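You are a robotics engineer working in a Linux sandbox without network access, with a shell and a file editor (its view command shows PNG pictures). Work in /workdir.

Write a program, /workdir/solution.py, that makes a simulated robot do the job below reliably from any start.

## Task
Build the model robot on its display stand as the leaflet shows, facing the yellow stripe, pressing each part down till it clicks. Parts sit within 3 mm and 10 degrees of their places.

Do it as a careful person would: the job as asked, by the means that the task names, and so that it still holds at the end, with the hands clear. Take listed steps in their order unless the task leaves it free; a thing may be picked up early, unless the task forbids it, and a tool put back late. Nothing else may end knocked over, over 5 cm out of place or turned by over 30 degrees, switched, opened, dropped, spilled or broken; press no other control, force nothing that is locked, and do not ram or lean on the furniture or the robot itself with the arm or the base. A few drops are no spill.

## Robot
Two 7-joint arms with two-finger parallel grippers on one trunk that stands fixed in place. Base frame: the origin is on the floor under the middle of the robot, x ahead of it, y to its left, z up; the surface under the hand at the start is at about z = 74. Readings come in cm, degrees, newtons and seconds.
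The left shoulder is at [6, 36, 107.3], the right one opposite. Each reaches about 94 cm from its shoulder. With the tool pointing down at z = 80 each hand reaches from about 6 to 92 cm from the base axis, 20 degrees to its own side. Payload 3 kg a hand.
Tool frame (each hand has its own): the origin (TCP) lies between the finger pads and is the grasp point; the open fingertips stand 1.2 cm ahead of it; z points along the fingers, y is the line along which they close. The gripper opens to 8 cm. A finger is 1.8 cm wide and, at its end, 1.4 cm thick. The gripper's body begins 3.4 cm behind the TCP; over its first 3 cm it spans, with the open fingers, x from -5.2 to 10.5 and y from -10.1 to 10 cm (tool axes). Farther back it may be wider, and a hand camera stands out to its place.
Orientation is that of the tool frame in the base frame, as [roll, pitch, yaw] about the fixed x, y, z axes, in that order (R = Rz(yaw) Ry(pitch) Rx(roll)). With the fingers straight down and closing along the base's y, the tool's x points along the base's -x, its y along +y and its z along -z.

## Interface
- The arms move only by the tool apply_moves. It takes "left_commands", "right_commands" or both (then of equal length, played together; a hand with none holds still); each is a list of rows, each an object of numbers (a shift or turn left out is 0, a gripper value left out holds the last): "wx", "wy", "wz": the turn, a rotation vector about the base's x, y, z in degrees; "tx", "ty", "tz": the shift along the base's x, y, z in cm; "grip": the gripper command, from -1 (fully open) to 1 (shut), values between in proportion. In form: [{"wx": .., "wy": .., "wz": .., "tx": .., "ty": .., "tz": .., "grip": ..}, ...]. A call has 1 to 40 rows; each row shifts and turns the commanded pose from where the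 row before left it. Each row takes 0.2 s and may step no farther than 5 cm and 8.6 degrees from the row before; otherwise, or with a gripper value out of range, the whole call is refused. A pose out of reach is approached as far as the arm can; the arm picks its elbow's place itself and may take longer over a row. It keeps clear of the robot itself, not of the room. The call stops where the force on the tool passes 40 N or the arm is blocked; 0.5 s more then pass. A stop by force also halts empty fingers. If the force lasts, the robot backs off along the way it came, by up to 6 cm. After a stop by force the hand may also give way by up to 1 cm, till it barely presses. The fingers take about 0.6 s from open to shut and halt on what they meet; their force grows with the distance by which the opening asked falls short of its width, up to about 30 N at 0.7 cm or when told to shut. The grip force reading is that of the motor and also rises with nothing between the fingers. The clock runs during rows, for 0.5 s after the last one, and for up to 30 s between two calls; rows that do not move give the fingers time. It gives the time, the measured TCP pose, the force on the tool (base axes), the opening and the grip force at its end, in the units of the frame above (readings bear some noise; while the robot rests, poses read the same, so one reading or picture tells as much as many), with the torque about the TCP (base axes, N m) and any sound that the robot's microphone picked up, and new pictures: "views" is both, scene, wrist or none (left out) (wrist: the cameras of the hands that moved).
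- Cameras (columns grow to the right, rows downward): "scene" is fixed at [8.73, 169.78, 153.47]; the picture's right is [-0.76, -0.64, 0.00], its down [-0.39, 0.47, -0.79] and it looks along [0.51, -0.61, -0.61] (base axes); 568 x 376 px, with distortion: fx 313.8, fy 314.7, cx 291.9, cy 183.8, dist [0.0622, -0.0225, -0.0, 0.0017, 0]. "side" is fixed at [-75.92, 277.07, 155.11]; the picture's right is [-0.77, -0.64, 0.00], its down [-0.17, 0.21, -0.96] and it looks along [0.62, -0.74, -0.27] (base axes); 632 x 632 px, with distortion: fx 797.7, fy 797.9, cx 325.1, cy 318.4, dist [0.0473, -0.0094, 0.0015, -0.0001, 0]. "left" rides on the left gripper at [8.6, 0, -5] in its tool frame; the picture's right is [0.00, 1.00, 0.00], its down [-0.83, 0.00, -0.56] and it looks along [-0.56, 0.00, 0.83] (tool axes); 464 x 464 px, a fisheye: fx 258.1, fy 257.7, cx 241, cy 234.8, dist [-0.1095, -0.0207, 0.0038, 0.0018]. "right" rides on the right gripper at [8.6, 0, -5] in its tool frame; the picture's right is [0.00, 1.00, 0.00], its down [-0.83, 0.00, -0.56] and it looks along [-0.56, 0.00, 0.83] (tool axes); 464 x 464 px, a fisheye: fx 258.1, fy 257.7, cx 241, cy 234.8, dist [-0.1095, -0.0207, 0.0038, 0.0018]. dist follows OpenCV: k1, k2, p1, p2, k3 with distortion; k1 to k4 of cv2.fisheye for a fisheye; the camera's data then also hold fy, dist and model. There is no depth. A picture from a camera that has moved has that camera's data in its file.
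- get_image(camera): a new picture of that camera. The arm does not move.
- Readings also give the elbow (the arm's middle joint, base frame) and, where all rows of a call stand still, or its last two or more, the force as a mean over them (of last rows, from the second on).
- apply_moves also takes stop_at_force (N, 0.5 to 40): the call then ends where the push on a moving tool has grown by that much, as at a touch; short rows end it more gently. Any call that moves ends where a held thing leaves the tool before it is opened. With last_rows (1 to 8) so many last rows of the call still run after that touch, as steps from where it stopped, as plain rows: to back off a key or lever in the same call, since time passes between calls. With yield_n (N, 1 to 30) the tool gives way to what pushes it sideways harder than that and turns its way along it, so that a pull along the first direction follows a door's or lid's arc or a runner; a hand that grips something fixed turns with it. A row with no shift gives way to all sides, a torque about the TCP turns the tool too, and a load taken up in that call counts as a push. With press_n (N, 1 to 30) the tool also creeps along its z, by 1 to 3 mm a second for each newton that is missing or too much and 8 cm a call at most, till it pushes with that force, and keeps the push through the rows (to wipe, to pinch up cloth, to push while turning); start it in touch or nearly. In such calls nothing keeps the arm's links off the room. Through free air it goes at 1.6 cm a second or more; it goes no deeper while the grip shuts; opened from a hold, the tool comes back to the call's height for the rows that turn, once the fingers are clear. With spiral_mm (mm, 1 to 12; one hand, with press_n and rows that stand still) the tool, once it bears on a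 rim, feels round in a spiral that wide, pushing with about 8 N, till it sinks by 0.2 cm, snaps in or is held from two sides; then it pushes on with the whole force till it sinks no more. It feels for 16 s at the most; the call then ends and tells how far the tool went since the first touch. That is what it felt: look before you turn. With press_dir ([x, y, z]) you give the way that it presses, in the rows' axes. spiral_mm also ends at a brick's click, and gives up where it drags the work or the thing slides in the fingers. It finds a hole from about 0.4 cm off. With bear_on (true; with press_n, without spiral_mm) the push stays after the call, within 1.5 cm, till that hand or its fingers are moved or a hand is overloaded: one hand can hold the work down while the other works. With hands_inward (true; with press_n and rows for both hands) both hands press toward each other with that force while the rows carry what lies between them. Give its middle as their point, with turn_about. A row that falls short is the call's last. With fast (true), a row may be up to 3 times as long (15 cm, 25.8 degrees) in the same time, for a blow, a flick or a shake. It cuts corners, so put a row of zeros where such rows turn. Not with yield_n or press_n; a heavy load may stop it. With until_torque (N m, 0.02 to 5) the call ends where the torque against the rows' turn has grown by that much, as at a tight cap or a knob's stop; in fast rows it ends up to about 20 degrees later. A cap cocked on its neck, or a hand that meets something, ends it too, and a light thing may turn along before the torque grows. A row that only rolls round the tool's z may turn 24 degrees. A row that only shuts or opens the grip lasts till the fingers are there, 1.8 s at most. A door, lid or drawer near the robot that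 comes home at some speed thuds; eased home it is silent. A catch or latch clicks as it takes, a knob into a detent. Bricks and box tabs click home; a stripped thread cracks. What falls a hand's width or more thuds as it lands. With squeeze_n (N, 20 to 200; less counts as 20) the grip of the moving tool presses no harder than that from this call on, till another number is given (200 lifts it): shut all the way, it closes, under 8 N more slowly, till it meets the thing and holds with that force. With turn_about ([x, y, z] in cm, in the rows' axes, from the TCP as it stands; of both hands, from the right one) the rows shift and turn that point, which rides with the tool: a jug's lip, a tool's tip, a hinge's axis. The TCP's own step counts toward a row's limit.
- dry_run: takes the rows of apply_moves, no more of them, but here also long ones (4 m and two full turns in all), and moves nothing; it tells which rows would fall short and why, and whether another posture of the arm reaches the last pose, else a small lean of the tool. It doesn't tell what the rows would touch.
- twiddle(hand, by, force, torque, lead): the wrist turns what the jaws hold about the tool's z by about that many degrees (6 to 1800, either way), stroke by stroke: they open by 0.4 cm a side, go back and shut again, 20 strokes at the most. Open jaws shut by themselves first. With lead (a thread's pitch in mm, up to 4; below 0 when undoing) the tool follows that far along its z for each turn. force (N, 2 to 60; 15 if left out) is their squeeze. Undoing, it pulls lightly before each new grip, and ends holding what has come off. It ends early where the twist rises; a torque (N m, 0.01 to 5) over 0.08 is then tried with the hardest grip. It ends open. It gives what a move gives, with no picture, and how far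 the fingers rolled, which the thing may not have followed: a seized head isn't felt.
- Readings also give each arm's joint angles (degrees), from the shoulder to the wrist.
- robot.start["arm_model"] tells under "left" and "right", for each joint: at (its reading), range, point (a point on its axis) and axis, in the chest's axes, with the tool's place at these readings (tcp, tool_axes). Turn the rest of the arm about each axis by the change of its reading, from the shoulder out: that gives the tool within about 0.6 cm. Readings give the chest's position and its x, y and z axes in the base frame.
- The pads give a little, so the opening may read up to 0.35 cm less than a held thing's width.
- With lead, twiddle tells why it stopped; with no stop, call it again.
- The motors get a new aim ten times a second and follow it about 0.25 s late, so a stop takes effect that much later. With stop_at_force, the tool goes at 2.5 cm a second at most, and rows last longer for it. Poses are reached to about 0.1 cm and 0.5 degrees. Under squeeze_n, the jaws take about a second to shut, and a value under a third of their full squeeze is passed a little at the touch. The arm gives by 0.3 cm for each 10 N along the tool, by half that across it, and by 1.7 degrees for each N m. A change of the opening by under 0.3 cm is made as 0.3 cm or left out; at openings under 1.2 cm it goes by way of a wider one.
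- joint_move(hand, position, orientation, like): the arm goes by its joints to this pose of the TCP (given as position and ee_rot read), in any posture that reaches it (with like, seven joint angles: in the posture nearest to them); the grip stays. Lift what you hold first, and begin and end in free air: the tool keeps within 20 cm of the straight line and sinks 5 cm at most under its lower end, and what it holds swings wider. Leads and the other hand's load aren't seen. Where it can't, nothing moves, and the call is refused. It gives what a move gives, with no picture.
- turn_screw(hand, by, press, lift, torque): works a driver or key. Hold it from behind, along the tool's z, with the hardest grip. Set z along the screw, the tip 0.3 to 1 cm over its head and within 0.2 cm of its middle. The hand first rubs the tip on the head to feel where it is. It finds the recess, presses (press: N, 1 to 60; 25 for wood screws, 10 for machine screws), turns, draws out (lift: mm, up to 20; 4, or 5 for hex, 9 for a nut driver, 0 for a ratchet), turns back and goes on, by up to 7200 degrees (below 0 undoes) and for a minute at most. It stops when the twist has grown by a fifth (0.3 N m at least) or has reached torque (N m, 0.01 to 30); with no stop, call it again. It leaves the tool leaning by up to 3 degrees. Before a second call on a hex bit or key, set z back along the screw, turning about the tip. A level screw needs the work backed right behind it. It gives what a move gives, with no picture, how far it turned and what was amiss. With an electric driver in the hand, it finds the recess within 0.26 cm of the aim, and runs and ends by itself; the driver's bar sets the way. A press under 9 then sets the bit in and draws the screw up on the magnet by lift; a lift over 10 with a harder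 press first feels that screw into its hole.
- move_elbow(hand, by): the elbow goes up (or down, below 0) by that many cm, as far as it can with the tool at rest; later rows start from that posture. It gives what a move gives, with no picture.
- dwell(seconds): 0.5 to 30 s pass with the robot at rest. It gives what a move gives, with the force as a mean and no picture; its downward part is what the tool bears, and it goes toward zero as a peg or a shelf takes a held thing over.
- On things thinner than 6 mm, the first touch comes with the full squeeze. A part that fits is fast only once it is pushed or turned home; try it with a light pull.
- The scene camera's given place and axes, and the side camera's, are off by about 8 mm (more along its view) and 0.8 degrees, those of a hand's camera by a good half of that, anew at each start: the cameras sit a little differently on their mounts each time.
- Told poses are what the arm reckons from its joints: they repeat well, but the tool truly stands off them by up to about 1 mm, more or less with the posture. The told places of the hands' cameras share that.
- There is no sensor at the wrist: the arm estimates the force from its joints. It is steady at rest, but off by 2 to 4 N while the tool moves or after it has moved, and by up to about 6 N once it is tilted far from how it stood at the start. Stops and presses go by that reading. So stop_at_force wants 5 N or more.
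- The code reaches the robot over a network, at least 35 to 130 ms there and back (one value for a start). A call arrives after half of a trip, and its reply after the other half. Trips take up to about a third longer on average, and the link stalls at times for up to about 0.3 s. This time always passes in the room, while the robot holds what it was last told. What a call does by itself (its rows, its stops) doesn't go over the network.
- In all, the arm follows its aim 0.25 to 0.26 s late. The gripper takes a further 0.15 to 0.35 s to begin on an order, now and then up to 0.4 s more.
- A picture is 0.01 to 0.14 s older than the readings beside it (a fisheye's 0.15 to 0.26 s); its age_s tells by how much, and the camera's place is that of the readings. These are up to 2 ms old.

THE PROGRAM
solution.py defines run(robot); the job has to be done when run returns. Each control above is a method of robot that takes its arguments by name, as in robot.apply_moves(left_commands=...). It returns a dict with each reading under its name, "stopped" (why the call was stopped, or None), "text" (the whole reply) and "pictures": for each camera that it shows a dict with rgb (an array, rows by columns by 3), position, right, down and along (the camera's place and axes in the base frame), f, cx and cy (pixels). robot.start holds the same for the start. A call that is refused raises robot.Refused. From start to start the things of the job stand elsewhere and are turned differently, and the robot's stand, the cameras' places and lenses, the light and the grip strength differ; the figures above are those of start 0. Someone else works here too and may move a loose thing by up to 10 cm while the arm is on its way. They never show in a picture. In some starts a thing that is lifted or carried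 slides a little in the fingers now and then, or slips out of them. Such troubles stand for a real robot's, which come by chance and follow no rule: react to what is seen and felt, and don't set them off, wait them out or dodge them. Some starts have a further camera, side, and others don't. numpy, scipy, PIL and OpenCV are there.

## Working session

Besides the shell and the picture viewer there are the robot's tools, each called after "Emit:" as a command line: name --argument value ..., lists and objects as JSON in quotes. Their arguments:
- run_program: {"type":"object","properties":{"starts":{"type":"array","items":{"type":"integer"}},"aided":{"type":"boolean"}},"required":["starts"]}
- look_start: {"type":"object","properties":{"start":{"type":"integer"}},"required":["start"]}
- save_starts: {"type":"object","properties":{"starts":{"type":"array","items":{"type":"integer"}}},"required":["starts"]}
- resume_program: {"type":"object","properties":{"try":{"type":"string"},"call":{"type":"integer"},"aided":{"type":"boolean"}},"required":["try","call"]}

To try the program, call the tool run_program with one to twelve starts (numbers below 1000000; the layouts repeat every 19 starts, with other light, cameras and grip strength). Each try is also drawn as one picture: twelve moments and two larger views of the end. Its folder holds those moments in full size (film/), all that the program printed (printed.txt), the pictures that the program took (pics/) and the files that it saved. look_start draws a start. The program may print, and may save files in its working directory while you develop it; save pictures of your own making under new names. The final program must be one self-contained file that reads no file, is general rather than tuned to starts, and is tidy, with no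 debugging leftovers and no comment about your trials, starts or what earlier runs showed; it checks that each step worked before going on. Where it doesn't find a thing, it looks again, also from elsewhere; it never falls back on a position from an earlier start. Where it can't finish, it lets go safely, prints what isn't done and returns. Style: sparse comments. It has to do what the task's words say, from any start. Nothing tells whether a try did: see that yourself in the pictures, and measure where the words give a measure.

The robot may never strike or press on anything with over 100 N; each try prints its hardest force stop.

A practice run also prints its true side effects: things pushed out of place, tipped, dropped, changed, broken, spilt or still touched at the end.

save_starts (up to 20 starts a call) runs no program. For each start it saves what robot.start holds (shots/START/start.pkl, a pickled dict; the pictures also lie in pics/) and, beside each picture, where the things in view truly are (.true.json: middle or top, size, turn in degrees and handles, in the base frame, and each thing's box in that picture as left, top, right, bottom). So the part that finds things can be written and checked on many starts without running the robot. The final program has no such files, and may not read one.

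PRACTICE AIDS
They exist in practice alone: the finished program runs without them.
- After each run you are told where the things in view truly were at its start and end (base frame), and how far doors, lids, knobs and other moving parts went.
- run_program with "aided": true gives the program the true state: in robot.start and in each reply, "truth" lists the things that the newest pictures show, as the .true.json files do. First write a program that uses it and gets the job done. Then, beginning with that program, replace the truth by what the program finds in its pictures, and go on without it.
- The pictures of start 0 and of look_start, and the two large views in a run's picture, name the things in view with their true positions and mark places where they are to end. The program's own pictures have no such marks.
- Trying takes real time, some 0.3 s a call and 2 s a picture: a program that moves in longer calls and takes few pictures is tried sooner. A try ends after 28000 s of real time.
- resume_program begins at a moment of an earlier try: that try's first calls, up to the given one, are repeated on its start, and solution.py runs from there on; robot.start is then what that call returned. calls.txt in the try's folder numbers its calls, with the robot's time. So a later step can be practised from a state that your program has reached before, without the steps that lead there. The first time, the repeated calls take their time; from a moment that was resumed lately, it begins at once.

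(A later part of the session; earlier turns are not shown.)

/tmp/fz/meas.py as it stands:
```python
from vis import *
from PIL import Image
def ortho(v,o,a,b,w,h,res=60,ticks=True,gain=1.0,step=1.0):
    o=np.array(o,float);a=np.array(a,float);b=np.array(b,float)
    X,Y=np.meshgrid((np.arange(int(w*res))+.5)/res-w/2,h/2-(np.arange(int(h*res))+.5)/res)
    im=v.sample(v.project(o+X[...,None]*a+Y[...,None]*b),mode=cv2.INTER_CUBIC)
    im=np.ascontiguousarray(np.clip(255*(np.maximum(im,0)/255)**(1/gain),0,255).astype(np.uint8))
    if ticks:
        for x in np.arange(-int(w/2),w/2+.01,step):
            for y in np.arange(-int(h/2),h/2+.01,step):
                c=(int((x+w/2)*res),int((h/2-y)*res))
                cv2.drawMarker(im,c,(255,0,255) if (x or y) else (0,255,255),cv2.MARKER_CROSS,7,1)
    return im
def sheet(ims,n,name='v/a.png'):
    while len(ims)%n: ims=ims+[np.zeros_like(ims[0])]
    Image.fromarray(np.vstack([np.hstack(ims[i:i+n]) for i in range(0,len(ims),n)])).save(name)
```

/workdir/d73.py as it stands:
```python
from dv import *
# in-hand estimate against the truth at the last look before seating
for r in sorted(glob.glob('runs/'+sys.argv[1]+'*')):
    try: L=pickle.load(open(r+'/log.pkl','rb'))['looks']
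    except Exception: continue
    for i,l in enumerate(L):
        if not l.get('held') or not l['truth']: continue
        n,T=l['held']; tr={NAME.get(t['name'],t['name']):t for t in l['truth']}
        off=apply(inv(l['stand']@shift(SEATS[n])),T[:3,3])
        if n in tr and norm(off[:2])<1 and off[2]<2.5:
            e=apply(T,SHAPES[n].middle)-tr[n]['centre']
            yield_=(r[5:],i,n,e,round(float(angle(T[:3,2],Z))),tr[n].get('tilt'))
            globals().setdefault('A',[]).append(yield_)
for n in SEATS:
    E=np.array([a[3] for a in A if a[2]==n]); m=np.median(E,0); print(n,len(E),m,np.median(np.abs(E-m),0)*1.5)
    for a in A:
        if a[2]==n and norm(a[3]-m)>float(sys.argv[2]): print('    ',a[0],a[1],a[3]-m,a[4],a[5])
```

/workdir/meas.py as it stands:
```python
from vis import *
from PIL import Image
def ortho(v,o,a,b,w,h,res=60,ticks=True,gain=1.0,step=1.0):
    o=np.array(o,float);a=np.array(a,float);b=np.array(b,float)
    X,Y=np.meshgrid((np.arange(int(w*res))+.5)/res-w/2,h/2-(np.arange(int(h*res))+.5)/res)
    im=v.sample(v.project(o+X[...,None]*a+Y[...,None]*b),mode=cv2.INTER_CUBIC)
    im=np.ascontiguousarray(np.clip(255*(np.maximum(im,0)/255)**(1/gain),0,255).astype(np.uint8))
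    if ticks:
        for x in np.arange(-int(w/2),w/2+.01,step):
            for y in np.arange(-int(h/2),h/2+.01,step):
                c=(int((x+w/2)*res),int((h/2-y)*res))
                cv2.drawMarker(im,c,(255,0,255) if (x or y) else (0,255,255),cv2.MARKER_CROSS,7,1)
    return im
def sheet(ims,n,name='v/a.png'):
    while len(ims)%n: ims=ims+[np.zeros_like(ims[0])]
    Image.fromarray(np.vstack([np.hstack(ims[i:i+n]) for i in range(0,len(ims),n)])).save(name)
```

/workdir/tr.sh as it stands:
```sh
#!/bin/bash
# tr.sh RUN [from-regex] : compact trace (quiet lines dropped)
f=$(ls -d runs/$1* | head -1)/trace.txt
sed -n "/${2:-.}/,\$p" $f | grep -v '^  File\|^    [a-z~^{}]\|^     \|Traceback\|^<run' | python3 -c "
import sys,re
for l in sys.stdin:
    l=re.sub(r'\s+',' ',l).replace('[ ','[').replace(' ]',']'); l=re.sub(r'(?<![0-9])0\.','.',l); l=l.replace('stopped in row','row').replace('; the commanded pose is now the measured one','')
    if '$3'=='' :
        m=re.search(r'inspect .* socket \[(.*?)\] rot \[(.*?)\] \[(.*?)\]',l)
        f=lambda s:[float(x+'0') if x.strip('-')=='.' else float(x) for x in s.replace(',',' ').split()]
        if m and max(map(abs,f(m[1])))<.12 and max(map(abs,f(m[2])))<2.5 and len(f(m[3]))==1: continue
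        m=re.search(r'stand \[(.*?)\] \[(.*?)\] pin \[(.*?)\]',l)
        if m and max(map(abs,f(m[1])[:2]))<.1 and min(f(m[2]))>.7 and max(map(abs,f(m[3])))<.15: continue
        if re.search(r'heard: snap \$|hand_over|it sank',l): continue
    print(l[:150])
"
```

```bash
cd /workdir && sed -n '/^class Rig/,$p' src/d_arm.py
```

```text
class Rig:
    """The two hands with their cameras.

    fix corrects a camera's place on its mount. base takes a hand's told poses to true ones;
    offset does so as the last picture of the mat's grid showed it.
    """

    def __init__(self, robot):
        self.robot, self.state, self.heard = robot, robot.start, ()
        chest = np.array(self.state['chest position'])
        self.chain = {hand: Chain(self.state['arm_model'][hand], chest) for hand in HANDS}
        self.mount = {hand: inv(self.told(hand)) @ camera_pose(self.state['pictures'][hand]) for hand in HANDS}
        self.fix, self.base, self.offset = ({hand: np.eye(4) for hand in HANDS} for _ in range(3))
        self.load, self.mat, self.dropped = dict.fromkeys(HANDS), None, None

    def call(self, control, **arguments):
        try:
            self.state = {**self.state, **getattr(self.robot, control)(**arguments)}
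        except self.robot.Refused as refusal:
            raise Trouble(f'{control} was refused: {refusal}')
        for sounds in re.findall('^heard.*', self.state['text'], re.MULTILINE):
            self.heard += tuple(re.findall('snap|pop', sounds))
        for hand, load in self.load.items():
            if load and self.width(hand) < max(load.width / 2 - .3, EMPTY):
                self.dropped, self.load[hand] = self.part(hand), None
                raise Trouble(f'the {load.name} slipped out of the {hand} hand')

    def clicks(self):
        """How many joints were heard to click home, less those heard to come apart."""
        return self.heard.count('snap') - self.heard.count('pop')

    def snapped(self, since):
        """Whether a joint has clicked home since then, other than one that had just come apart."""
        sounds = self.heard[len(since):]
        return sounds[:1] == ('snap',) or sounds.count('snap') > sounds.count('pop')

    def told(self, hand):
        R = Rotation.from_euler('xyz', self.state[hand + '_ee_rot'], degrees=True).as_matrix()
        return frame(R, self.state[hand + '_position'])

    def tool(self, hand):
        return self.offset[hand] @ self.told(hand)

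    def width(self, hand):
        return self.state[hand + '_gripper_width']

    def force(self, hand):
        return np.array(self.state[hand + '_force'])

    def joints(self, hand):
        return np.array(self.state[hand + '_joint angles'])

    def posture(self, hand):
        """The joint angles that the collision checks assume for the hand's pose, and how far the arm is off them."""
        q = self.chain[hand].inverse(self.told(hand)[None])[0][0]
        return q, np.abs(q - self.joints(hand)).max()

    def unwind(self, hand):
        """Takes an arm back to the usual posture, with the tool in free air."""
        usual, off = self.posture(hand)
        if off > 15:
            self.call('joint_move', hand=hand, position=self.state[hand + '_position'],
                      orientation=self.state[hand + '_ee_rot'], like=usual.tolist())

    def look(self, hand):
        self.call('get_image', camera=hand)
        picture, back = self.state['pictures'][hand], inv(self.mount[hand] @ self.fix[hand])
        other = back @ inv(self.tool(hand)) @ self.tool(OTHER[hand])
        view = View(picture, screens(back, self.width(hand)) + screens(other, self.width(OTHER[hand])))
        view.pose = self.base[hand] @ view.told @ self.fix[hand]
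        if self.mat is not None:
            pin(view, self.mat)
            self.offset[hand] = view.pose @ inv(view.told @ self.fix[hand])
        return view

    def part(self, hand):
        return self.tool(hand) @ self.load[hand].pose

    def send(self, hand, steps, **options):
        for first in range(0, len(steps), 40):
            self.call('apply_moves', **{hand + '_commands': steps[first:first + 40]}, **options)
            if self.load[hand] and 'held thing' in (self.state['stopped'] or ''):
                self.call('apply_moves', **{hand + '_commands': [{'grip': 1}]})
                raise Unsure(f'what the {hand} hand holds has come loose')
            if self.state['stopped']:
                break

    def grip(self, hand, width):
        self.send(hand, [{'grip': float(1 - min(width, 8) / 4)}])
        return self.width(hand)

    def line(self, hand, goal, step=2., **options):
        """Moves straight to the goal; tells whether the tool got there."""
        self.send(hand, rows(route(self.tool(hand), goal, step=step)) + STILL, **options)
        distance, degrees = apart(self.tool(hand), goal)
        return distance < .4 and degrees < 2

    def nudge(self, shifts, count=1):
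        """Shifts the aims of one or both hands together, in so many rows."""
        self.call('apply_moves', **{hand + '_commands': [dict(zip(('tx', 'ty', 'tz'), map(float, by / count)))] * count
                                    for hand, by in shifts.items()})

    def settle(self, hand, goal, point=np.zeros(3), within=.07):
        """Takes out what is left of a move, as judged at a point of the tool."""
        for _ in range(3):
            distance, degrees = apart(self.tool(hand), goal, point)
            if distance < within and degrees < .6:
                break
            start = self.tool(hand)
            self.line(hand, start @ twist(.7 * untwist(inv(start) @ goal)))

    def body(self, hand, poses, q):
        parts = [gripper(poses, self.width(hand)), links(self.chain[hand], q)]
        if self.load[hand]:
            parts.append(boxes(SHAPES[self.load[hand].name].bounds, poses @ self.load[hand].pose))
        return joined(*parts)

    def standing(self, hand):
        return Boxes(*(a[0] for a in self.body(hand, self.tool(hand)[None], self.joints(hand)[None])))

    def turnings(self, hand, start, goal):
        """Runs of turns that keep the last joint within its range: at once, or by way of pointing down or aside."""
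        chain = self.chain[hand]
        detours = placed(turn(X, np.array([0, 55, -55]) * SIDE[hand]) @ DOWN, (start[:3, 3] + goal[:3, 3]) / 2)
        for stops in [start, goal], *([start, detour, goal] for detour in detours):
            for extras in itertools.product((0, -360, 360), repeat=len(stops) - 1):
                turns = np.concatenate([route(*leg) for leg in zip(stops, stops[1:], extras)])
                last = np.unwrap(chain.inverse(turns)[0][:, 6], period=360)
                ends = np.radians(last[-1] + np.array([0, 360 * round((self.joints(hand)[6] - last[0]) / 360)]))
                if ((chain.low[6] < ends) & (ends < chain.high[6])).any() and np.ptp(last) < 360:
                    yield turns

    def cramp(self, hand, poses):
        """How much the wrist's joints are driven toward their ends along a way."""
        chain = self.chain[hand]
        q = np.radians(chain.follow(self.joints(hand), poses))
        room = np.minimum(q - chain.low, chain.high - q)[:, 4:]
        return np.maximum(np.minimum(.1, .8 * room[0]) - room, 0).sum()

    def reaches(self, hand, poses):
        few = poses[np.unique(np.linspace(0, len(poses) - 1, 41).astype(int))]
        try:
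            return 'short' not in self.robot.dry_run(**{hand + '_commands': rows(few)})['text']
        except self.robot.Refused:
            return False

    def find_way(self, hand, goal, obstacles):
        """Poses up to the goal that keep well clear of things, save near the two ends; or None."""
        ends, chain, load = np.array([self.tool(hand), goal]), self.chain[hand], self.load[hand]
        obstacles = joined(obstacles, self.standing(OTHER[hand]))
        tight = gaps(self.body(hand, ends, chain.inverse(ends)[0]), obstacles, 2.)

        def free(poses):
            q, room = chain.inverse(poses)
            away = norm(poses[:, None, :3, 3] - ends[:, :3, 3])
            wanted = np.minimum((np.minimum(tight, margin) + np.maximum(away - zone, 0) / 5).min(1), 1.8) - .1
            return (gaps(self.body(hand, poses, q), obstacles, 2.) > wanted) & ((room >= 0) | (away[:, 0] < 3))

        def toll(poses):
            return 1 + 40 * fall_risk(self.mat, poses[:, :3, 3]) if load else np.ones(len(poses))

        for margin, zone in ((2, 0), (.9, 8), (.3, 15)):
            cramped = []
            for turns in self.turnings(hand, *ends):
                poses = Roadmap(turns, free, toll).way(careful=bool(load))
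                if poses is not None and self.cramp(hand, poses):
                    cramped.append(poses)
                elif poses is not None and self.reaches(hand, poses):
                    return poses
            for poses in sorted(cramped, key=lambda poses: self.cramp(hand, poses)):
                if self.reaches(hand, poses):
                    return poses
        return None

    def travel(self, hand, goal, obstacles):
        """Goes to the goal by a free way. The elbow drifts as it goes, and is raised again where things are near."""
        poses, chain = self.find_way(hand, goal, obstacles), self.chain[hand]
        obstacles = joined(obstacles, self.standing(OTHER[hand]))
        for _ in range(3 if poses is not None else 0):
            gap = gaps(links(chain, chain.follow(self.joints(hand), poses)), obstacles, 6.)
            blocked = gap < min(gap[0] - .1, .3)
            last = max(blocked.argmax() - 3, 0) if blocked.any() else len(poses) - 1
            self.send(hand, rows(poses[:last + 1]) + STILL)
            distance, degrees = apart(self.tool(hand), poses[last])
            if self.state['stopped'] or distance > 1 or degrees > 4:
                raise Trouble(f'the {hand} hand did not arrive')
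            if gap[last:].min() < 5 and self.posture(hand)[1] > 15:
                self.call('move_elbow', hand=hand, by=30)
            if not blocked.any():
                return
            poses = np.concatenate([self.tool(hand)[None], poses[last:]])
        raise NoWay(f'the {hand} hand finds no free way')

    def stances(self, hand, target, distance, slants, obstacles):
        """Free tool poses from which the hand's camera has the target well in view, with their costs."""
        yaw, pitch, around, slant = lattice(np.arange(-180, 180, 20), (-15, 0, 15, 30), np.arange(0, 360, 30),
                                            slants).T
        sight = (turn(Z, around) @ turn(Y, -slant))[:, :3, :3] @ -Z
        poses = turn(Z, yaw) @ turn(Y, -pitch) @ DOWN
        poses[:, :3, 3] = target - distance * sight - poses[:, :3, :3] @ self.mount[hand][:3, 3]
        aside = angle((poses @ self.mount[hand])[:, :3, :3] @ (0, -.2, 1), sight)
        keep = aside < 24
        poses, sight, cost = poses[keep], sight[keep], (aside[keep] / 20) ** 2 + np.abs(pitch[keep]) / 30
        q, room = self.chain[hand].inverse(poses)
        free = gaps(self.body(hand, poses, q), joined(obstacles, self.standing(OTHER[hand]))) > 2
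        across = unit(np.cross(sight, Z))
        rays = boxes([(-.5, .5, -.5, .5, -distance, -min(distance - 1, 9))],
                     frame(np.stack([across, np.cross(sight, across), sight], 2), target))
        cost += 4 * (gaps(rays, obstacles, .1) < 0) + np.maximum(30 - room, 0) / 15
        cost += np.abs(q - self.joints(hand)).sum(1) / 150
        keep = free & (room > 10)
        return poses[keep], sight[keep], cost[keep]

    def take(self, hand, poses, cost, obstacles):
        """Goes to the cheapest of the poses that it finds a way to."""
        for i in np.argsort(cost)[:6]:
            try:
                return self.travel(hand, poses[i], obstacles)
            except NoWay:
                pass
        raise NoWay(f'the {hand} hand finds no place to look from')
```

```bash
cd /workdir && export OMP_NUM_THREADS=1 && ./tr.sh 027_start122 'GREEN ARM' v | sed -n '1,/RED ARM/p' | cut -c1-170 | head -70; echo ======; ./tr.sh 023_start95 'RED GUARD' v | sed -n '1,/MALLET/p' | cut -c1-170 | head -70
```

```text
[342] GREEN ARM t 584 cpu 96 
[352] search [60, 61] green arm missing [] best .97 off {'green arm': .1} 1s 
[359] seized right close y [.55 . 2.05] [-.9 . -.5] w 1.96 1.94 like [.86] 
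[361] inspect right [63] socket [-.02 -.02 -.01] rot [-. .4 .5] [.73] 
[361] plan right seat 7.5 tilt 60 3s 
[367] brace -1.0 [-4.29 .24 13.06] [.9 -.3 -.3] 2.7 look 64 off 7 
[368] inspect right [65] socket [-.34 .03 .18] rot [-.2 -3.3 -1.] [.69, .91, .59, .48, .4, -.06, .32, .69] 
[368] stand [-.04 .05 .27] [.79] pin [-. -.05 -.03] 
[370] inspect right [66] socket [.01 .03 -.02] rot [-.1 .3 -.] [.98] 
[370] stand [. -.01 -.18] [.73] pin [-.01 -.05 -.03] 
[396] bear 4 at [.04 .01 -.27] F [-. 1. 5.] n 21 
[397] TROUBLE the green arm does not find its peg [.73] 
[400] plan right seat 13.8 tilt 63 3s 
[406] brace -1.0 [-4.29 .24 13.06] [.9 -.3 -.3] 2.7 look 67 off 6 
[407] inspect right [68] socket [.19 . -.29] rot [-1.2 -1.3 -2.4] [.98, .48, .26, .71, .46, -.07, .4, .84] 
[407] TROUBLE the stand is not where it was [-.46, -.47] 
[409] find_stand 
[418] plan right seat 7.9 tilt 64 3s 
[424] brace -1.0 [-4.29 .24 13.06] [.9 -.3 -.3] 2.7 look 71 off 5 
[425] inspect right [72] socket [-. -.02 .01] rot [.1 -.2 .] [.91] 
[425] stand [-.03 .02 .3] [.74] pin [-. -.04 -.03] 
[427] inspect right [73] socket [-. -.01 .01] rot [-.1 -.2 .] [.97] 
[427] stand [-.02 .03 .04] [.66] pin [-.01 -.03 -.01] 
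[443] bear 4 at [-.04 -.01 .28] F [-. -1. 6.] n 13 
[456] heard: snap 
[456] bear 32 at [-. -.02 .03] F [-2. -2. 15.] snap n 10 
[456] rungs .00|0,-1,6 -.08|-2,1,-1 ; -.00|0,-1,6 -.13|-2,1,1 ; -.00|0,-1,6 -.13|-2,1,2 ; -.01|0,-1,7 -.14|-2,1,4 ; -.05|0,-1,9 -.14|-2,1,5 ; -.09|0,-
[461] RED ARM t 786 cpu 120 
======
[892] RED GUARD t 1511 cpu 252 
[902] search [134, 135] red guard missing [] best 1.31 off {'red guard': .1} 2s 
[911] seized right close y [-.21 . 1.76] [.3 -. -1.] w 2.94 2.94 like [.97] 
[913] inspect right [137] socket [.01 .03 .01] rot [-. -1.2 .2] [1.01] 
[913] plan right seat 2.1 tilt 13 3s 
[919] elbow left 21 -> 12 tool [.02 .02] 1s 
[920] brace 1.0 [-7.08 . 5.83] [1. -. -.2] .6 look 138 off 12 
[921] inspect right [139] socket [-.01 .01 -.02] rot [-.2 -.2 .1] [1.07] 
[921] stand [-. .02 -.05] [.8] pin [-.05 .02 .02] 
[924] inspect right [140] socket [.12 . .49] rot [. . .] [.25, .54, .25, .0, .37, -.18, -.05, .26] 
[924] stand [-. -.01 .09] [.84] pin [-.05 .03 -.] 
[927] plan right seat 2.1 tilt 13 3s 
[933] brace 1.0 [-7.08 . 5.83] [1. -. -.2] .6 look 141 off 13 
[934] inspect right [142] socket [-.12 .01 -.47] rot [-.4 -.3 -.3] [.95, -.03, .96, 1.01, -.38, .43, .78, .11] 
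[934] stand [.01 .01 -.11] [.84] pin [-.04 .03 .03] 
[937] plan right seat 1.9 tilt 13 3s 
[943] brace 1.0 [-7.08 . 5.83] [1. -. -.2] .6 look 143 off 11 
[944] inspect right [144] socket [. . -.02] rot [.1 .3 -.] [1.08] 
[944] stand [-.01 -.01 -.02] [.8] pin [-.05 .01 .03] 
[946] inspect right [145] socket [.11 .01 .49] rot [-. -. -.] [-.15, .37, -.17, -.32, .37, -.15, -.25, -.39] 
[946] stand [. -. .11] [.81] pin [-.03 .02 .01] 
[949] plan right seat 2.1 tilt 13 3s 
[955] brace 1.0 [-7.08 . 5.83] [1. -. -.2] .6 look 146 off 11 
[956] inspect right [147] socket [-.11 -. -.49] rot [.1 -.3 .2] [1.0, -.02, .91, 1.05, -.39, .62, .73, .18] 
[956] stand [.01 .02 -.09] [.86] pin [-.02 .03 .02] 
[959] plan right seat 1.9 tilt 13 3s 
[965] brace 1.0 [-7.08 . 5.83] [1. -. -.2] .6 look 148 off 11 
[966] inspect right [149] socket [.03 -. .] rot [-. .1 -.1] [1.08] 
[966] stand [-. -. -.02] [.79] pin [-.05 .04 .01] 
[968] inspect right [150] socket [.11 .01 .49] rot [-. -. .] [.24, 1.0, .21, -.05, 1.0, .01, -.03, .31] 
[968] stand [-.01 -.02 .15] [.84] pin [-.06 .03 -.04] 
[971] plan right seat 2.0 tilt 13 3s 
[977] brace 1.0 [-7.08 . 5.83] [1. -. -.2] .6 look 151 off 9 
[978] inspect right [152] socket [-.13 -.04 -.51] rot [. . .1] [.97, -.08, .99, 1.04, -.41, .59, .72, .11] 
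[978] stand [.01 .02 -.12] [.83] pin [-.04 .02 .] 
[981] plan right seat 1.9 tilt 13 3s 
[987] brace 1.0 [-7.08 . 5.83] [1. -. -.2] .6 look 153 off 8 
[988] inspect right [154] socket [.03 .01 .02] rot [-. .1 -.1] [1.08] 
[988] stand [. -.01 .01] [.8] pin [-.06 .03 .02] 
[990] inspect right [155] socket [.12 .01 .49] rot [-. -. .] [.11, 1.0, -.03, -.11, 1.0, -.03, -.15, .17] 
[990] stand [. -.01 .04] [.83] pin [-.03 .03 -.01] 
[993] plan right seat 2.0 tilt 13 3s 
[999] brace 1.0 [-7.08 . 5.83] [1. -. -.2] .6 look 156 off 8 
[1000] inspect right [157] socket [-.14 -.01 -.49] rot [.1 -.1 .1] [.93, -.1, .9, 1.05, -.39, .43, .75, .18] 
[1000] stand [-.01 .01 .] [.83] pin [-.07 .04 .01] 
[1003] plan right seat 1.9 tilt 13 3s 
[1009] brace 1.0 [-7.08 . 5.83] [1. -. -.2] .6 look 158 off 7 
[1010] inspect right [159] socket [.02 .02 .] rot [-. .1 -.1] [1.08] 
[1010] stand [.01 .01 -.08] [.8] pin [-.05 .02 .02] 
[1012] inspect right [160] socket [.12 .01 .49] rot [-. -. .] [-.4, 1.0, -.25, -.26, 1.0, -.19, -.21, -.33] 
[1012] stand [. -.01 .16] [.82] pin [-.04 .03 -.] 
[1015] plan right seat 2.0 tilt 13 3s 
[1021] brace 1.0 [-7.08 . 5.83] [1. -. -.2] .6 look 161 off 6 
[1022] inspect right [162] socket [-.16 .02 -.5] rot [-. -.1 -.1] [.72, -.03, .86, 1.05, -.42, .64, .25, .12] 
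[1022] stand [-.01 .01 -.14] [.83] pin [-.04 .02 .] 
[1025] plan right seat 2.0 tilt 13 3s 
[1031] brace 1.0 [-7.08 . 5.83] [1. -. -.2] .6 look 163 off 6 
[1032] inspect right [164] socket [.02 -.02 .] rot [-.2 .1 -.] [1.07] 
[1032] stand [-. .01 .03] [.8] pin [-.04 .03 .01] 
[1034] inspect right [165] socket [.11 .01 .49] rot [. -. .] [-.12, 1.0, -.28, -.16, 1.0, -.19, -.24, -.26] 
[1034] stand [. -.01 .03] [.84] pin [-.04 .03 -.] 
[1037] plan right seat 1.9 tilt 13 3s 
[1043] brace 1.0 [-7.08 . 5.83] [1. -. -.2] .6 look 166 off 5 
[1044] inspect right [167] socket [-.07 . -.35] rot [-. .3 -.7] [1.06, .04, .91, 1.08, -.29, .57, .92, .26] 
[1044] stand [-.01 .01 -.03] [.84] pin [-.04 .02 -.01] 
[1046] inspect right [168] socket [.26 .01 1.07] rot [. -. .] [.35, -.58, .35, .23, .37, .02, -.01, .33] 
[1046] stand [-.01 -.02 .1] [.83] pin [-.05 .05 -.03] 
[1049] plan right lay 11.3 tilt 14 4s 
[1049] lay 
[1052] TROUBLE the red guard does not sit in the right hand as expected [-.54, -.31, -.02] 
```

```bash
cd /workdir && export OMP_NUM_THREADS=1 && python3 d73.py '02[37]' .2; sed -n '/^def fit(/,/^def [a-z_]*(.*):$/p' src/c_vision.py | head -90
```

```text
green leg 24 [-0.03 -0.03  0.03] [0.06 0.07 0.05]
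red leg 24 [-0.01 -0.02  0.05] [0.04 0.07 0.04]
waist 24 [-0.   -0.02  0.03] [0.06 0.04 0.04]
chest 24 [ 0.   -0.05 -0.  ] [0.03 0.05 0.05]
backpack 24 [ 0.02 -0.03  0.  ] [0.05 0.05 0.04]
green arm 25 [-0.02 -0.01  0.02] [0.05 0.08 0.06]
     027_start122 66 [ 0.07 -0.22 -0.37] 0 6
     027_start122 73 [ 0.04  0.19 -0.24] 0 5
     027_start123 80 [-0.19  0.09 -0.04] 0 1
red arm 24 [-0.05 -0.01  0.04] [0.04 0.06 0.04]
head 24 [-0.1   0.    0.01] [0.07 0.03 0.04]
beacon 23 [-0.03 -0.02 -0.03] [0.07 0.07 0.07]
green guard 22 [-0.06 -0.03  0.09] [0.04 0.06 0.04]
red guard 30 [-0.08 -0.02  0.09] [0.06 0.06 0.05]
     023_start95 140 [-0.02  0.06 -0.58] 0 0
     023_start95 145 [ 0.06 -0.03 -0.53] 0 0
     023_start95 150 [-0.05 -0.01 -0.56] 0 1
     023_start95 155 [-0.01 -0.02 -0.51] 0 0
     023_start95 160 [-0.02 -0.02 -0.53] 0 0
     023_start95 165 [-0.02 -0.01 -0.31] 0 1
     023_start95 168 [-0.03  0.06 -1.14] 0 1
mallet 22 [-0.02 -0.06  0.  ] [0.04 0.05 0.03]
     023_start106 206 [ 0.17 -0.06  0.15] 0 2
shield 23 [-0.07  0.03  0.02] [0.08 0.04 0.04]
     027_start119 149 [-0.07  0.23  0.15] 1 1
def fit(views, shape, T, reaches=(7, 5, 3, 2, 1.5), bodies=(), slack=(1, 1, 1, 20, 20, 20), axes=np.eye(4), anchor=None):
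    """Fits a shape's pose to pictures. slack is how far (cm, degrees) it may be off its anchor, in the given axes."""
    anchor = T if anchor is None else anchor
    pivot = placed(axes, apply(anchor, shape.middle))
    stiffness, back = (np.array(slack) * np.repeat([1, np.pi / 180], 3)) ** -2., inv(pivot)
    for reach in reaches:
        marks = [edge_marks(view, shape, T, reach, bodies) for view in views]

        def moved(x):
            return pivot @ twist(x) @ back @ T

        def residual(x):
            pose = moved(x)
            return np.concatenate([misses(view, m, pose) for view, m in zip(views, marks)])

        T = moved(solve(residual, 6, reach / 5, stiffness, 2, lambda x: untwist(back @ moved(x) @ inv(anchor) @ pivot)))
    return T


class Likeness(namedtuple('Likeness', 'quality edges size')):
    @property
    def score(self):
        return (self.quality - .2) * self.size


def likeness(views, shape, T, bodies=()):
```

```bash
cd /workdir && export OMP_NUM_THREADS=1 && cat sv.py && python3 sv.py 023_start95 8 400 139 140 149 150 && sed -n '/^def likeness/,/^def [a-z_]*(.*):$/p' src/c_vision.py | head -60; sed -n '/^def screens/,/^class View/p' src/c_vision.py
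```

```text
# sv.py RUN size px n n n  : overlay pictures (size 0 = whole picture)
from dv import *
L=looks(sys.argv[1]); size=float(sys.argv[2]); px=int(sys.argv[3]); ims=[]
for a in sys.argv[4:]:
    n=int(a.rstrip('r').split(':')[0]); l=L[n]; v=lview(l); items=scene(l)
    if size==0: ims.append(cv2.resize(v.rgb.astype(np.uint8),(px,px),interpolation=cv2.INTER_CUBIC)); continue
    c=None
    if ':' in a:
        k=a.rstrip('r').split(':')[1].replace('_',' ')
        c=l['tools'][l['hand']][:3,3] if k=='tcp' else apply(l['stand'],np.array([0,0,float(k[1:])])) if k[0]=='z' else apply(l['parts'][k],SHAPES[k].middle)
    c=apply(items[0][1],items[0][0].middle) if c is None else c
    items=[(s,T) for s,T in items if norm(apply(T,s.middle)-c)<size+s.radius]
    ims.append(draw(v,items,size,px,centre=c,lines=not a.endswith('r')))
sheet(ims,max(1,min(len(ims),1400//px)))
def likeness(views, shape, T, bodies=()):
    """How well a shape's colours and edges agree with the pictures. Small solids count for more than their area."""
    count = len(shape.solids)
    colour, area = np.zeros(count), np.full(count, 1e-6)
    edges = length = 1e-6
    for view in views:
        eye = apply(inv(T), view.eye)
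        ticks = np.linspace(-1.05, 1.05, 48) * shape.radius
        spots = apply(placed(swing(Z, eye - shape.middle), shape.middle), lattice(ticks, ticks, [0.]))
        depth, which, _ = shape.cast(eye, spots - eye)
        hit = np.isfinite(depth)
        points = apply(T, eye + (spots - eye)[hit] * depth[hit, None])
        free = view.clear(points, bodies)
        which, cell = which[hit][free], (ticks[1] - ticks[0]) ** 2 / len(views)
        colour += np.bincount(which, view.evidence(shape.colours[which], view.project(points[free])), count) * cell
        area += np.bincount(which, minlength=count) * cell
        marks = edge_marks(view, shape, T, 1.5, bodies)
        weight = norm(marks[2]) ** 2
        edges += (weight * np.exp(-misses(view, marks, T) ** 2 / (weight + 1e-9))).sum()
        length += marks[3].sum()
    size = np.sqrt(area).sum()
    return Likeness((colour / np.sqrt(area)).sum() / size / 3 + edges / length, edges / length, size)


# ---------------------------------------------------------------- finding things on the desk

CELL, LEVEL, BARE = .3, .4, BLUE + 1


class Sweep:
    """Evidence for each colour at each place and height over a stretch of the desk, from several pictures."""

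    def __init__(self, views, low, high, ground, bodies=(), cell=CELL):
        self.cell = cell
        xs, ys = (np.arange(a - 10, b + 10, cell) for a, b in zip(low, high))
        self.places = lattice(xs, ys, [0.])
        self.places[:, 2] = ground(self.places)
        self.stride = len(ys)
        self.volume = np.zeros((BARE + 1, 20, len(self.places)), np.float32)
        count = np.full(self.volume.shape[1:], .05, np.float32)
        for view in views:
            i = np.flatnonzero(angle(view.eye - self.places, Z) < 58)
            i = i[view.clear(self.places[i] + Z, bodies)]
            weight = np.float32(unit(view.eye - self.places[i])[:, 2] ** 4)
            pixels = np.float32([view.project(self.places[i] + level * LEVEL * Z) for level in range(20)])
            for colour in range(WOOD):
                self.volume[colour][:, i] += weight * view.odds([colour], pixels)
            count[:, i] += weight
            self.volume[BARE, 0, i] = np.maximum(self.volume[BARE, 0, i], view.odds([WOOD, BLUE], pixels[0]))
        for layer in self.volume[:WOOD]:
            layer[:] = np.log((layer / count + .04) / .2) - .6 * self.volume[BARE, 0]
        self.volume[BARE] -= 1
        self.trust = np.float32(((self.places[:, :2] >= low) & (self.places[:, :2] <= high)).all(1))

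    def cover(self, things, height, trust=0):
        """Rules out, or trusts less, the places that these boxes take up at a height over the ground."""
        for T, half in zip(*things):
            i = np.flatnonzero(norm(self.places - T[:3, 3]) < norm(half) + 1)
            self.trust[i[(np.abs(apply(inv(T), self.places[i] + height * Z)) < half).all(1)]] *= trust
```

View /workdir/v/a.png

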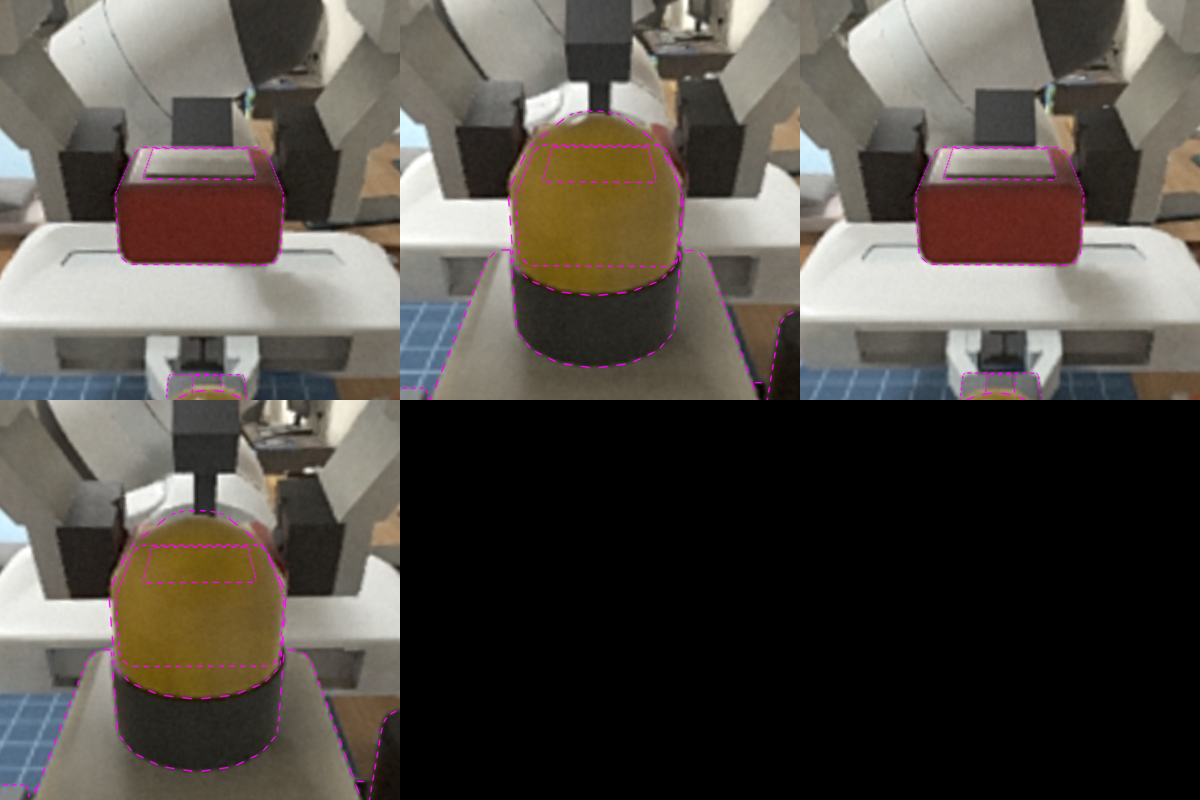

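```bash
cd /workdir && export OMP_NUM_THREADS=1 && python3 sv.py 027_start122 11 460 63 65 66 64 68 73; cat dv.py
```

```text
import sys,pickle,time,glob; sys.path.insert(0,'src')
from importlib import import_module
globals().update({k:v for k,v in vars(import_module(sorted(glob.glob("src/[a-z]_*.py"))[-1][4:-3])).items() if not k.startswith("__")})
from meas import sheet
np.set_printoptions(precision=2,suppress=True,linewidth=170)
NAME={'green trimmed leg':'green leg','red trimmed leg':'red leg','green trimmed arm':'green arm','red trimmed arm':'red arm','green shoulder guard':'green guard','red shoulder guard':'red guard','robot waist':'waist','robot chest':'chest','robot backpack':'backpack','robot head':'head','yellow beacon':'beacon','robot shield':'shield','robot mallet':'mallet','display stand':'stand'}
RUNS=['011_start19','011_start21','010_start22','011_start23','011_start24','011_start25','011_start26','011_start27']
PAINT=np.uint8([(20,20,20),(128,128,128),(255,255,255),(255,140,0),(220,0,0),(0,180,0),(255,255,0),(0,220,220),(140,90,50),(40,70,160)])
def draw(v,items,size=10,px=400,gain=1.2,centre=None,lines=True):
    c=apply(items[0][1],items[0][0].middle) if centre is None else np.array(centre); o=v.eye; d=unit(c-o)
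    u=np.cross(d,Z)
    if norm(u)<.3: u=-v.pose[:3,0]; u=u-d*(u@d)
    u=unit(u); w=np.cross(u,d)
    a,b=np.meshgrid((np.arange(px)+.5)/px-.5,.5-(np.arange(px)+.5)/px)
    im=v.sample(v.rgb,v.project(c+size*(a[...,None]*u+b[...,None]*w)),cv2.INTER_CUBIC)
    im=np.ascontiguousarray(np.clip(255*(np.maximum(im,0)/255)**(1/gain),0,255).astype(np.uint8))
    for sh,T in items if lines else ():
        i=sh.outline(apply(inv(T),o))[0]
        for k in i:
            P=apply(T,sh.points[k]+np.outer([-.25,.25],sh.along[k])*sh.length[k])
            Q=o+(P-o)*((c-o)@d/np.maximum((P-o)@d,.1))[:,None]-c
            q=np.c_[(Q@u/size+.5)*px,(.5-Q@w/size)*px]
            cv2.line(im,tuple(map(int,np.round(q[0]*16-8))),tuple(map(int,np.round(q[1]*16-8))),(255,0,255),1,cv2.LINE_AA,4)
    return im
def mkview(l):
    mount=inv(l['told'])@camera_pose(l['pic'])
    return View(l['pic'],screens(inv(mount),l['width']))
def loadcal(run,tags=None):
    L,mat=pickle.load(open(f'runs/{run}/cal3.pkl','rb'))
    if tags: L=[l for l in L if NAME.get(l['tag'],l['tag']) in tags]
    for l in L:
        l['v']=mkview(l); l['v'].pose=l['T']; l['tr']={NAME.get(t['name'],t['name']):t for t in l['truth']}
    return L,mat
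def looks(run): return pickle.load(open(glob.glob(f'runs/{run}*')[0]+'/log.pkl','rb'))['looks']
def lview(l):
    h=l['hand']; back=inv(l['pose'])@l['tools'][h]
    v=View({**l['pic'],'rgb':cv2.imdecode(l['png'],1)},screens(back,l['widths'][h])+screens(inv(l['pose'])@l['tools'][OTHER[h]],l['widths'][OTHER[h]])); v.pose=l['pose']; return v
def scene(l):
    items=[]
    if l.get('held'): items.append((SHAPES[l['held'][0]],l['held'][1]))
    else: items+=[(SHAPES[L[0]],l['tools'][h]@L[1]) for h,L in l['load'].items() if L]
    if l['stand'] is not None:
        items.append((model(l['built']),l['stand'])); items+=[(SHAPES[n],T) for n,T in l['parts'].items()]
    return items
class Fake:
    Refused=ValueError; start={}
    def dry_run(s,**k): return {'text':''}
def states(run): return pickle.load(open(glob.glob(f'runs/{run}*')[0]+'/states.pkl','rb'))
def state(run,call):
    S=states(run); call=max(c for c in S if c<=call)
    S=pickle.loads(S[call]); new=lambda c,d:(o:=c.__new__(c),vars(o).update(d))[0]
    rig=new(Rig,S['rig']); rig.robot=Fake(); rig.state=S['state']; rig.chain={h:new(Chain,S['chain'][h]) for h in HANDS}; rig.load={h:L and Load(*L) for h,L in S['load'].items()}
    B=new(Builder,S['builder']); B.rig=rig; B.desk=new(Desk,S['desk']); B.desk.fixtures=Boxes(*B.desk.fixtures); B.desk.misses=[]; B.doubts=getattr(B,'doubts',{}); B.pops=getattr(B,'pops',0); B.desk.leaflet=Boxes(*(a[8:9] for a in B.desk.fixtures)); rig.heard=tuple(re.findall('snap|pop',str(rig.heard))); B.desk.fixtures=joined(boxes(ROOM,B.desk.mat),Boxes(*(a[8:] for a in B.desk.fixtures))); return B
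def why(rig,hand,goal,obstacles):
    start,chain=rig.tool(hand),rig.chain[hand]; obstacles=joined(obstacles,rig.standing(OTHER[hand]))
    print('from',start[:3,3],start[:3,2],start[:3,0],'to',goal[:3,3],goal[:3,2],goal[:3,0],'\nq',rig.joints(hand),*chain.inverse(start[None]),'goal',*chain.inverse(goal[None]))
    for turns in rig.turnings(hand,start,goal):
        poses=Roadmap(turns,0,0); poses=poses.leg(*poses.ends); q,room=chain.inverse(poses); body=rig.body(hand,poses,q)
        print('room',room.round().astype(int)); print('gap',gaps(body,obstacles,2.).round(1))
    for ray in (-start[:3,2],Z,X,-X,Y,-Y):
        poses=shift(np.outer((0,1.5,3,4.5,6),ray))@start; q,room=chain.inverse(poses); body=rig.body(hand,poses,q)
        each=[gaps(Boxes(body.pose[2:3,j:j+1],body.half[2:3,j:j+1]),obstacles,2.)[0] for j in range(body.pose.shape[1])]
        print(ray,room.round(),gaps(body,obstacles,2.).round(1),'box',np.argmin(each),q[2].round())
def first(run):
    L=looks(run); B=state(run,min(states(run))); L=[l for l in L[1:] if l['stand'] is None]; V=[lview(l) for l in L]
    for v,l in zip(V,L): v.pose=B.rig.base[l['hand']]@v.told@B.rig.fix[l['hand']]; pin(v,B.desk.mat)
    tr={}
    for l in L: tr.update({NAME.get(t['name'],t['name']):t for t in l['truth'] or ()})
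    return V,B,tr
def classes(v):
    import copy; w=copy.copy(v); w.rgb=np.tensordot(v.percent/100.,PAINT,(0,0)).astype(np.float32); return w
```

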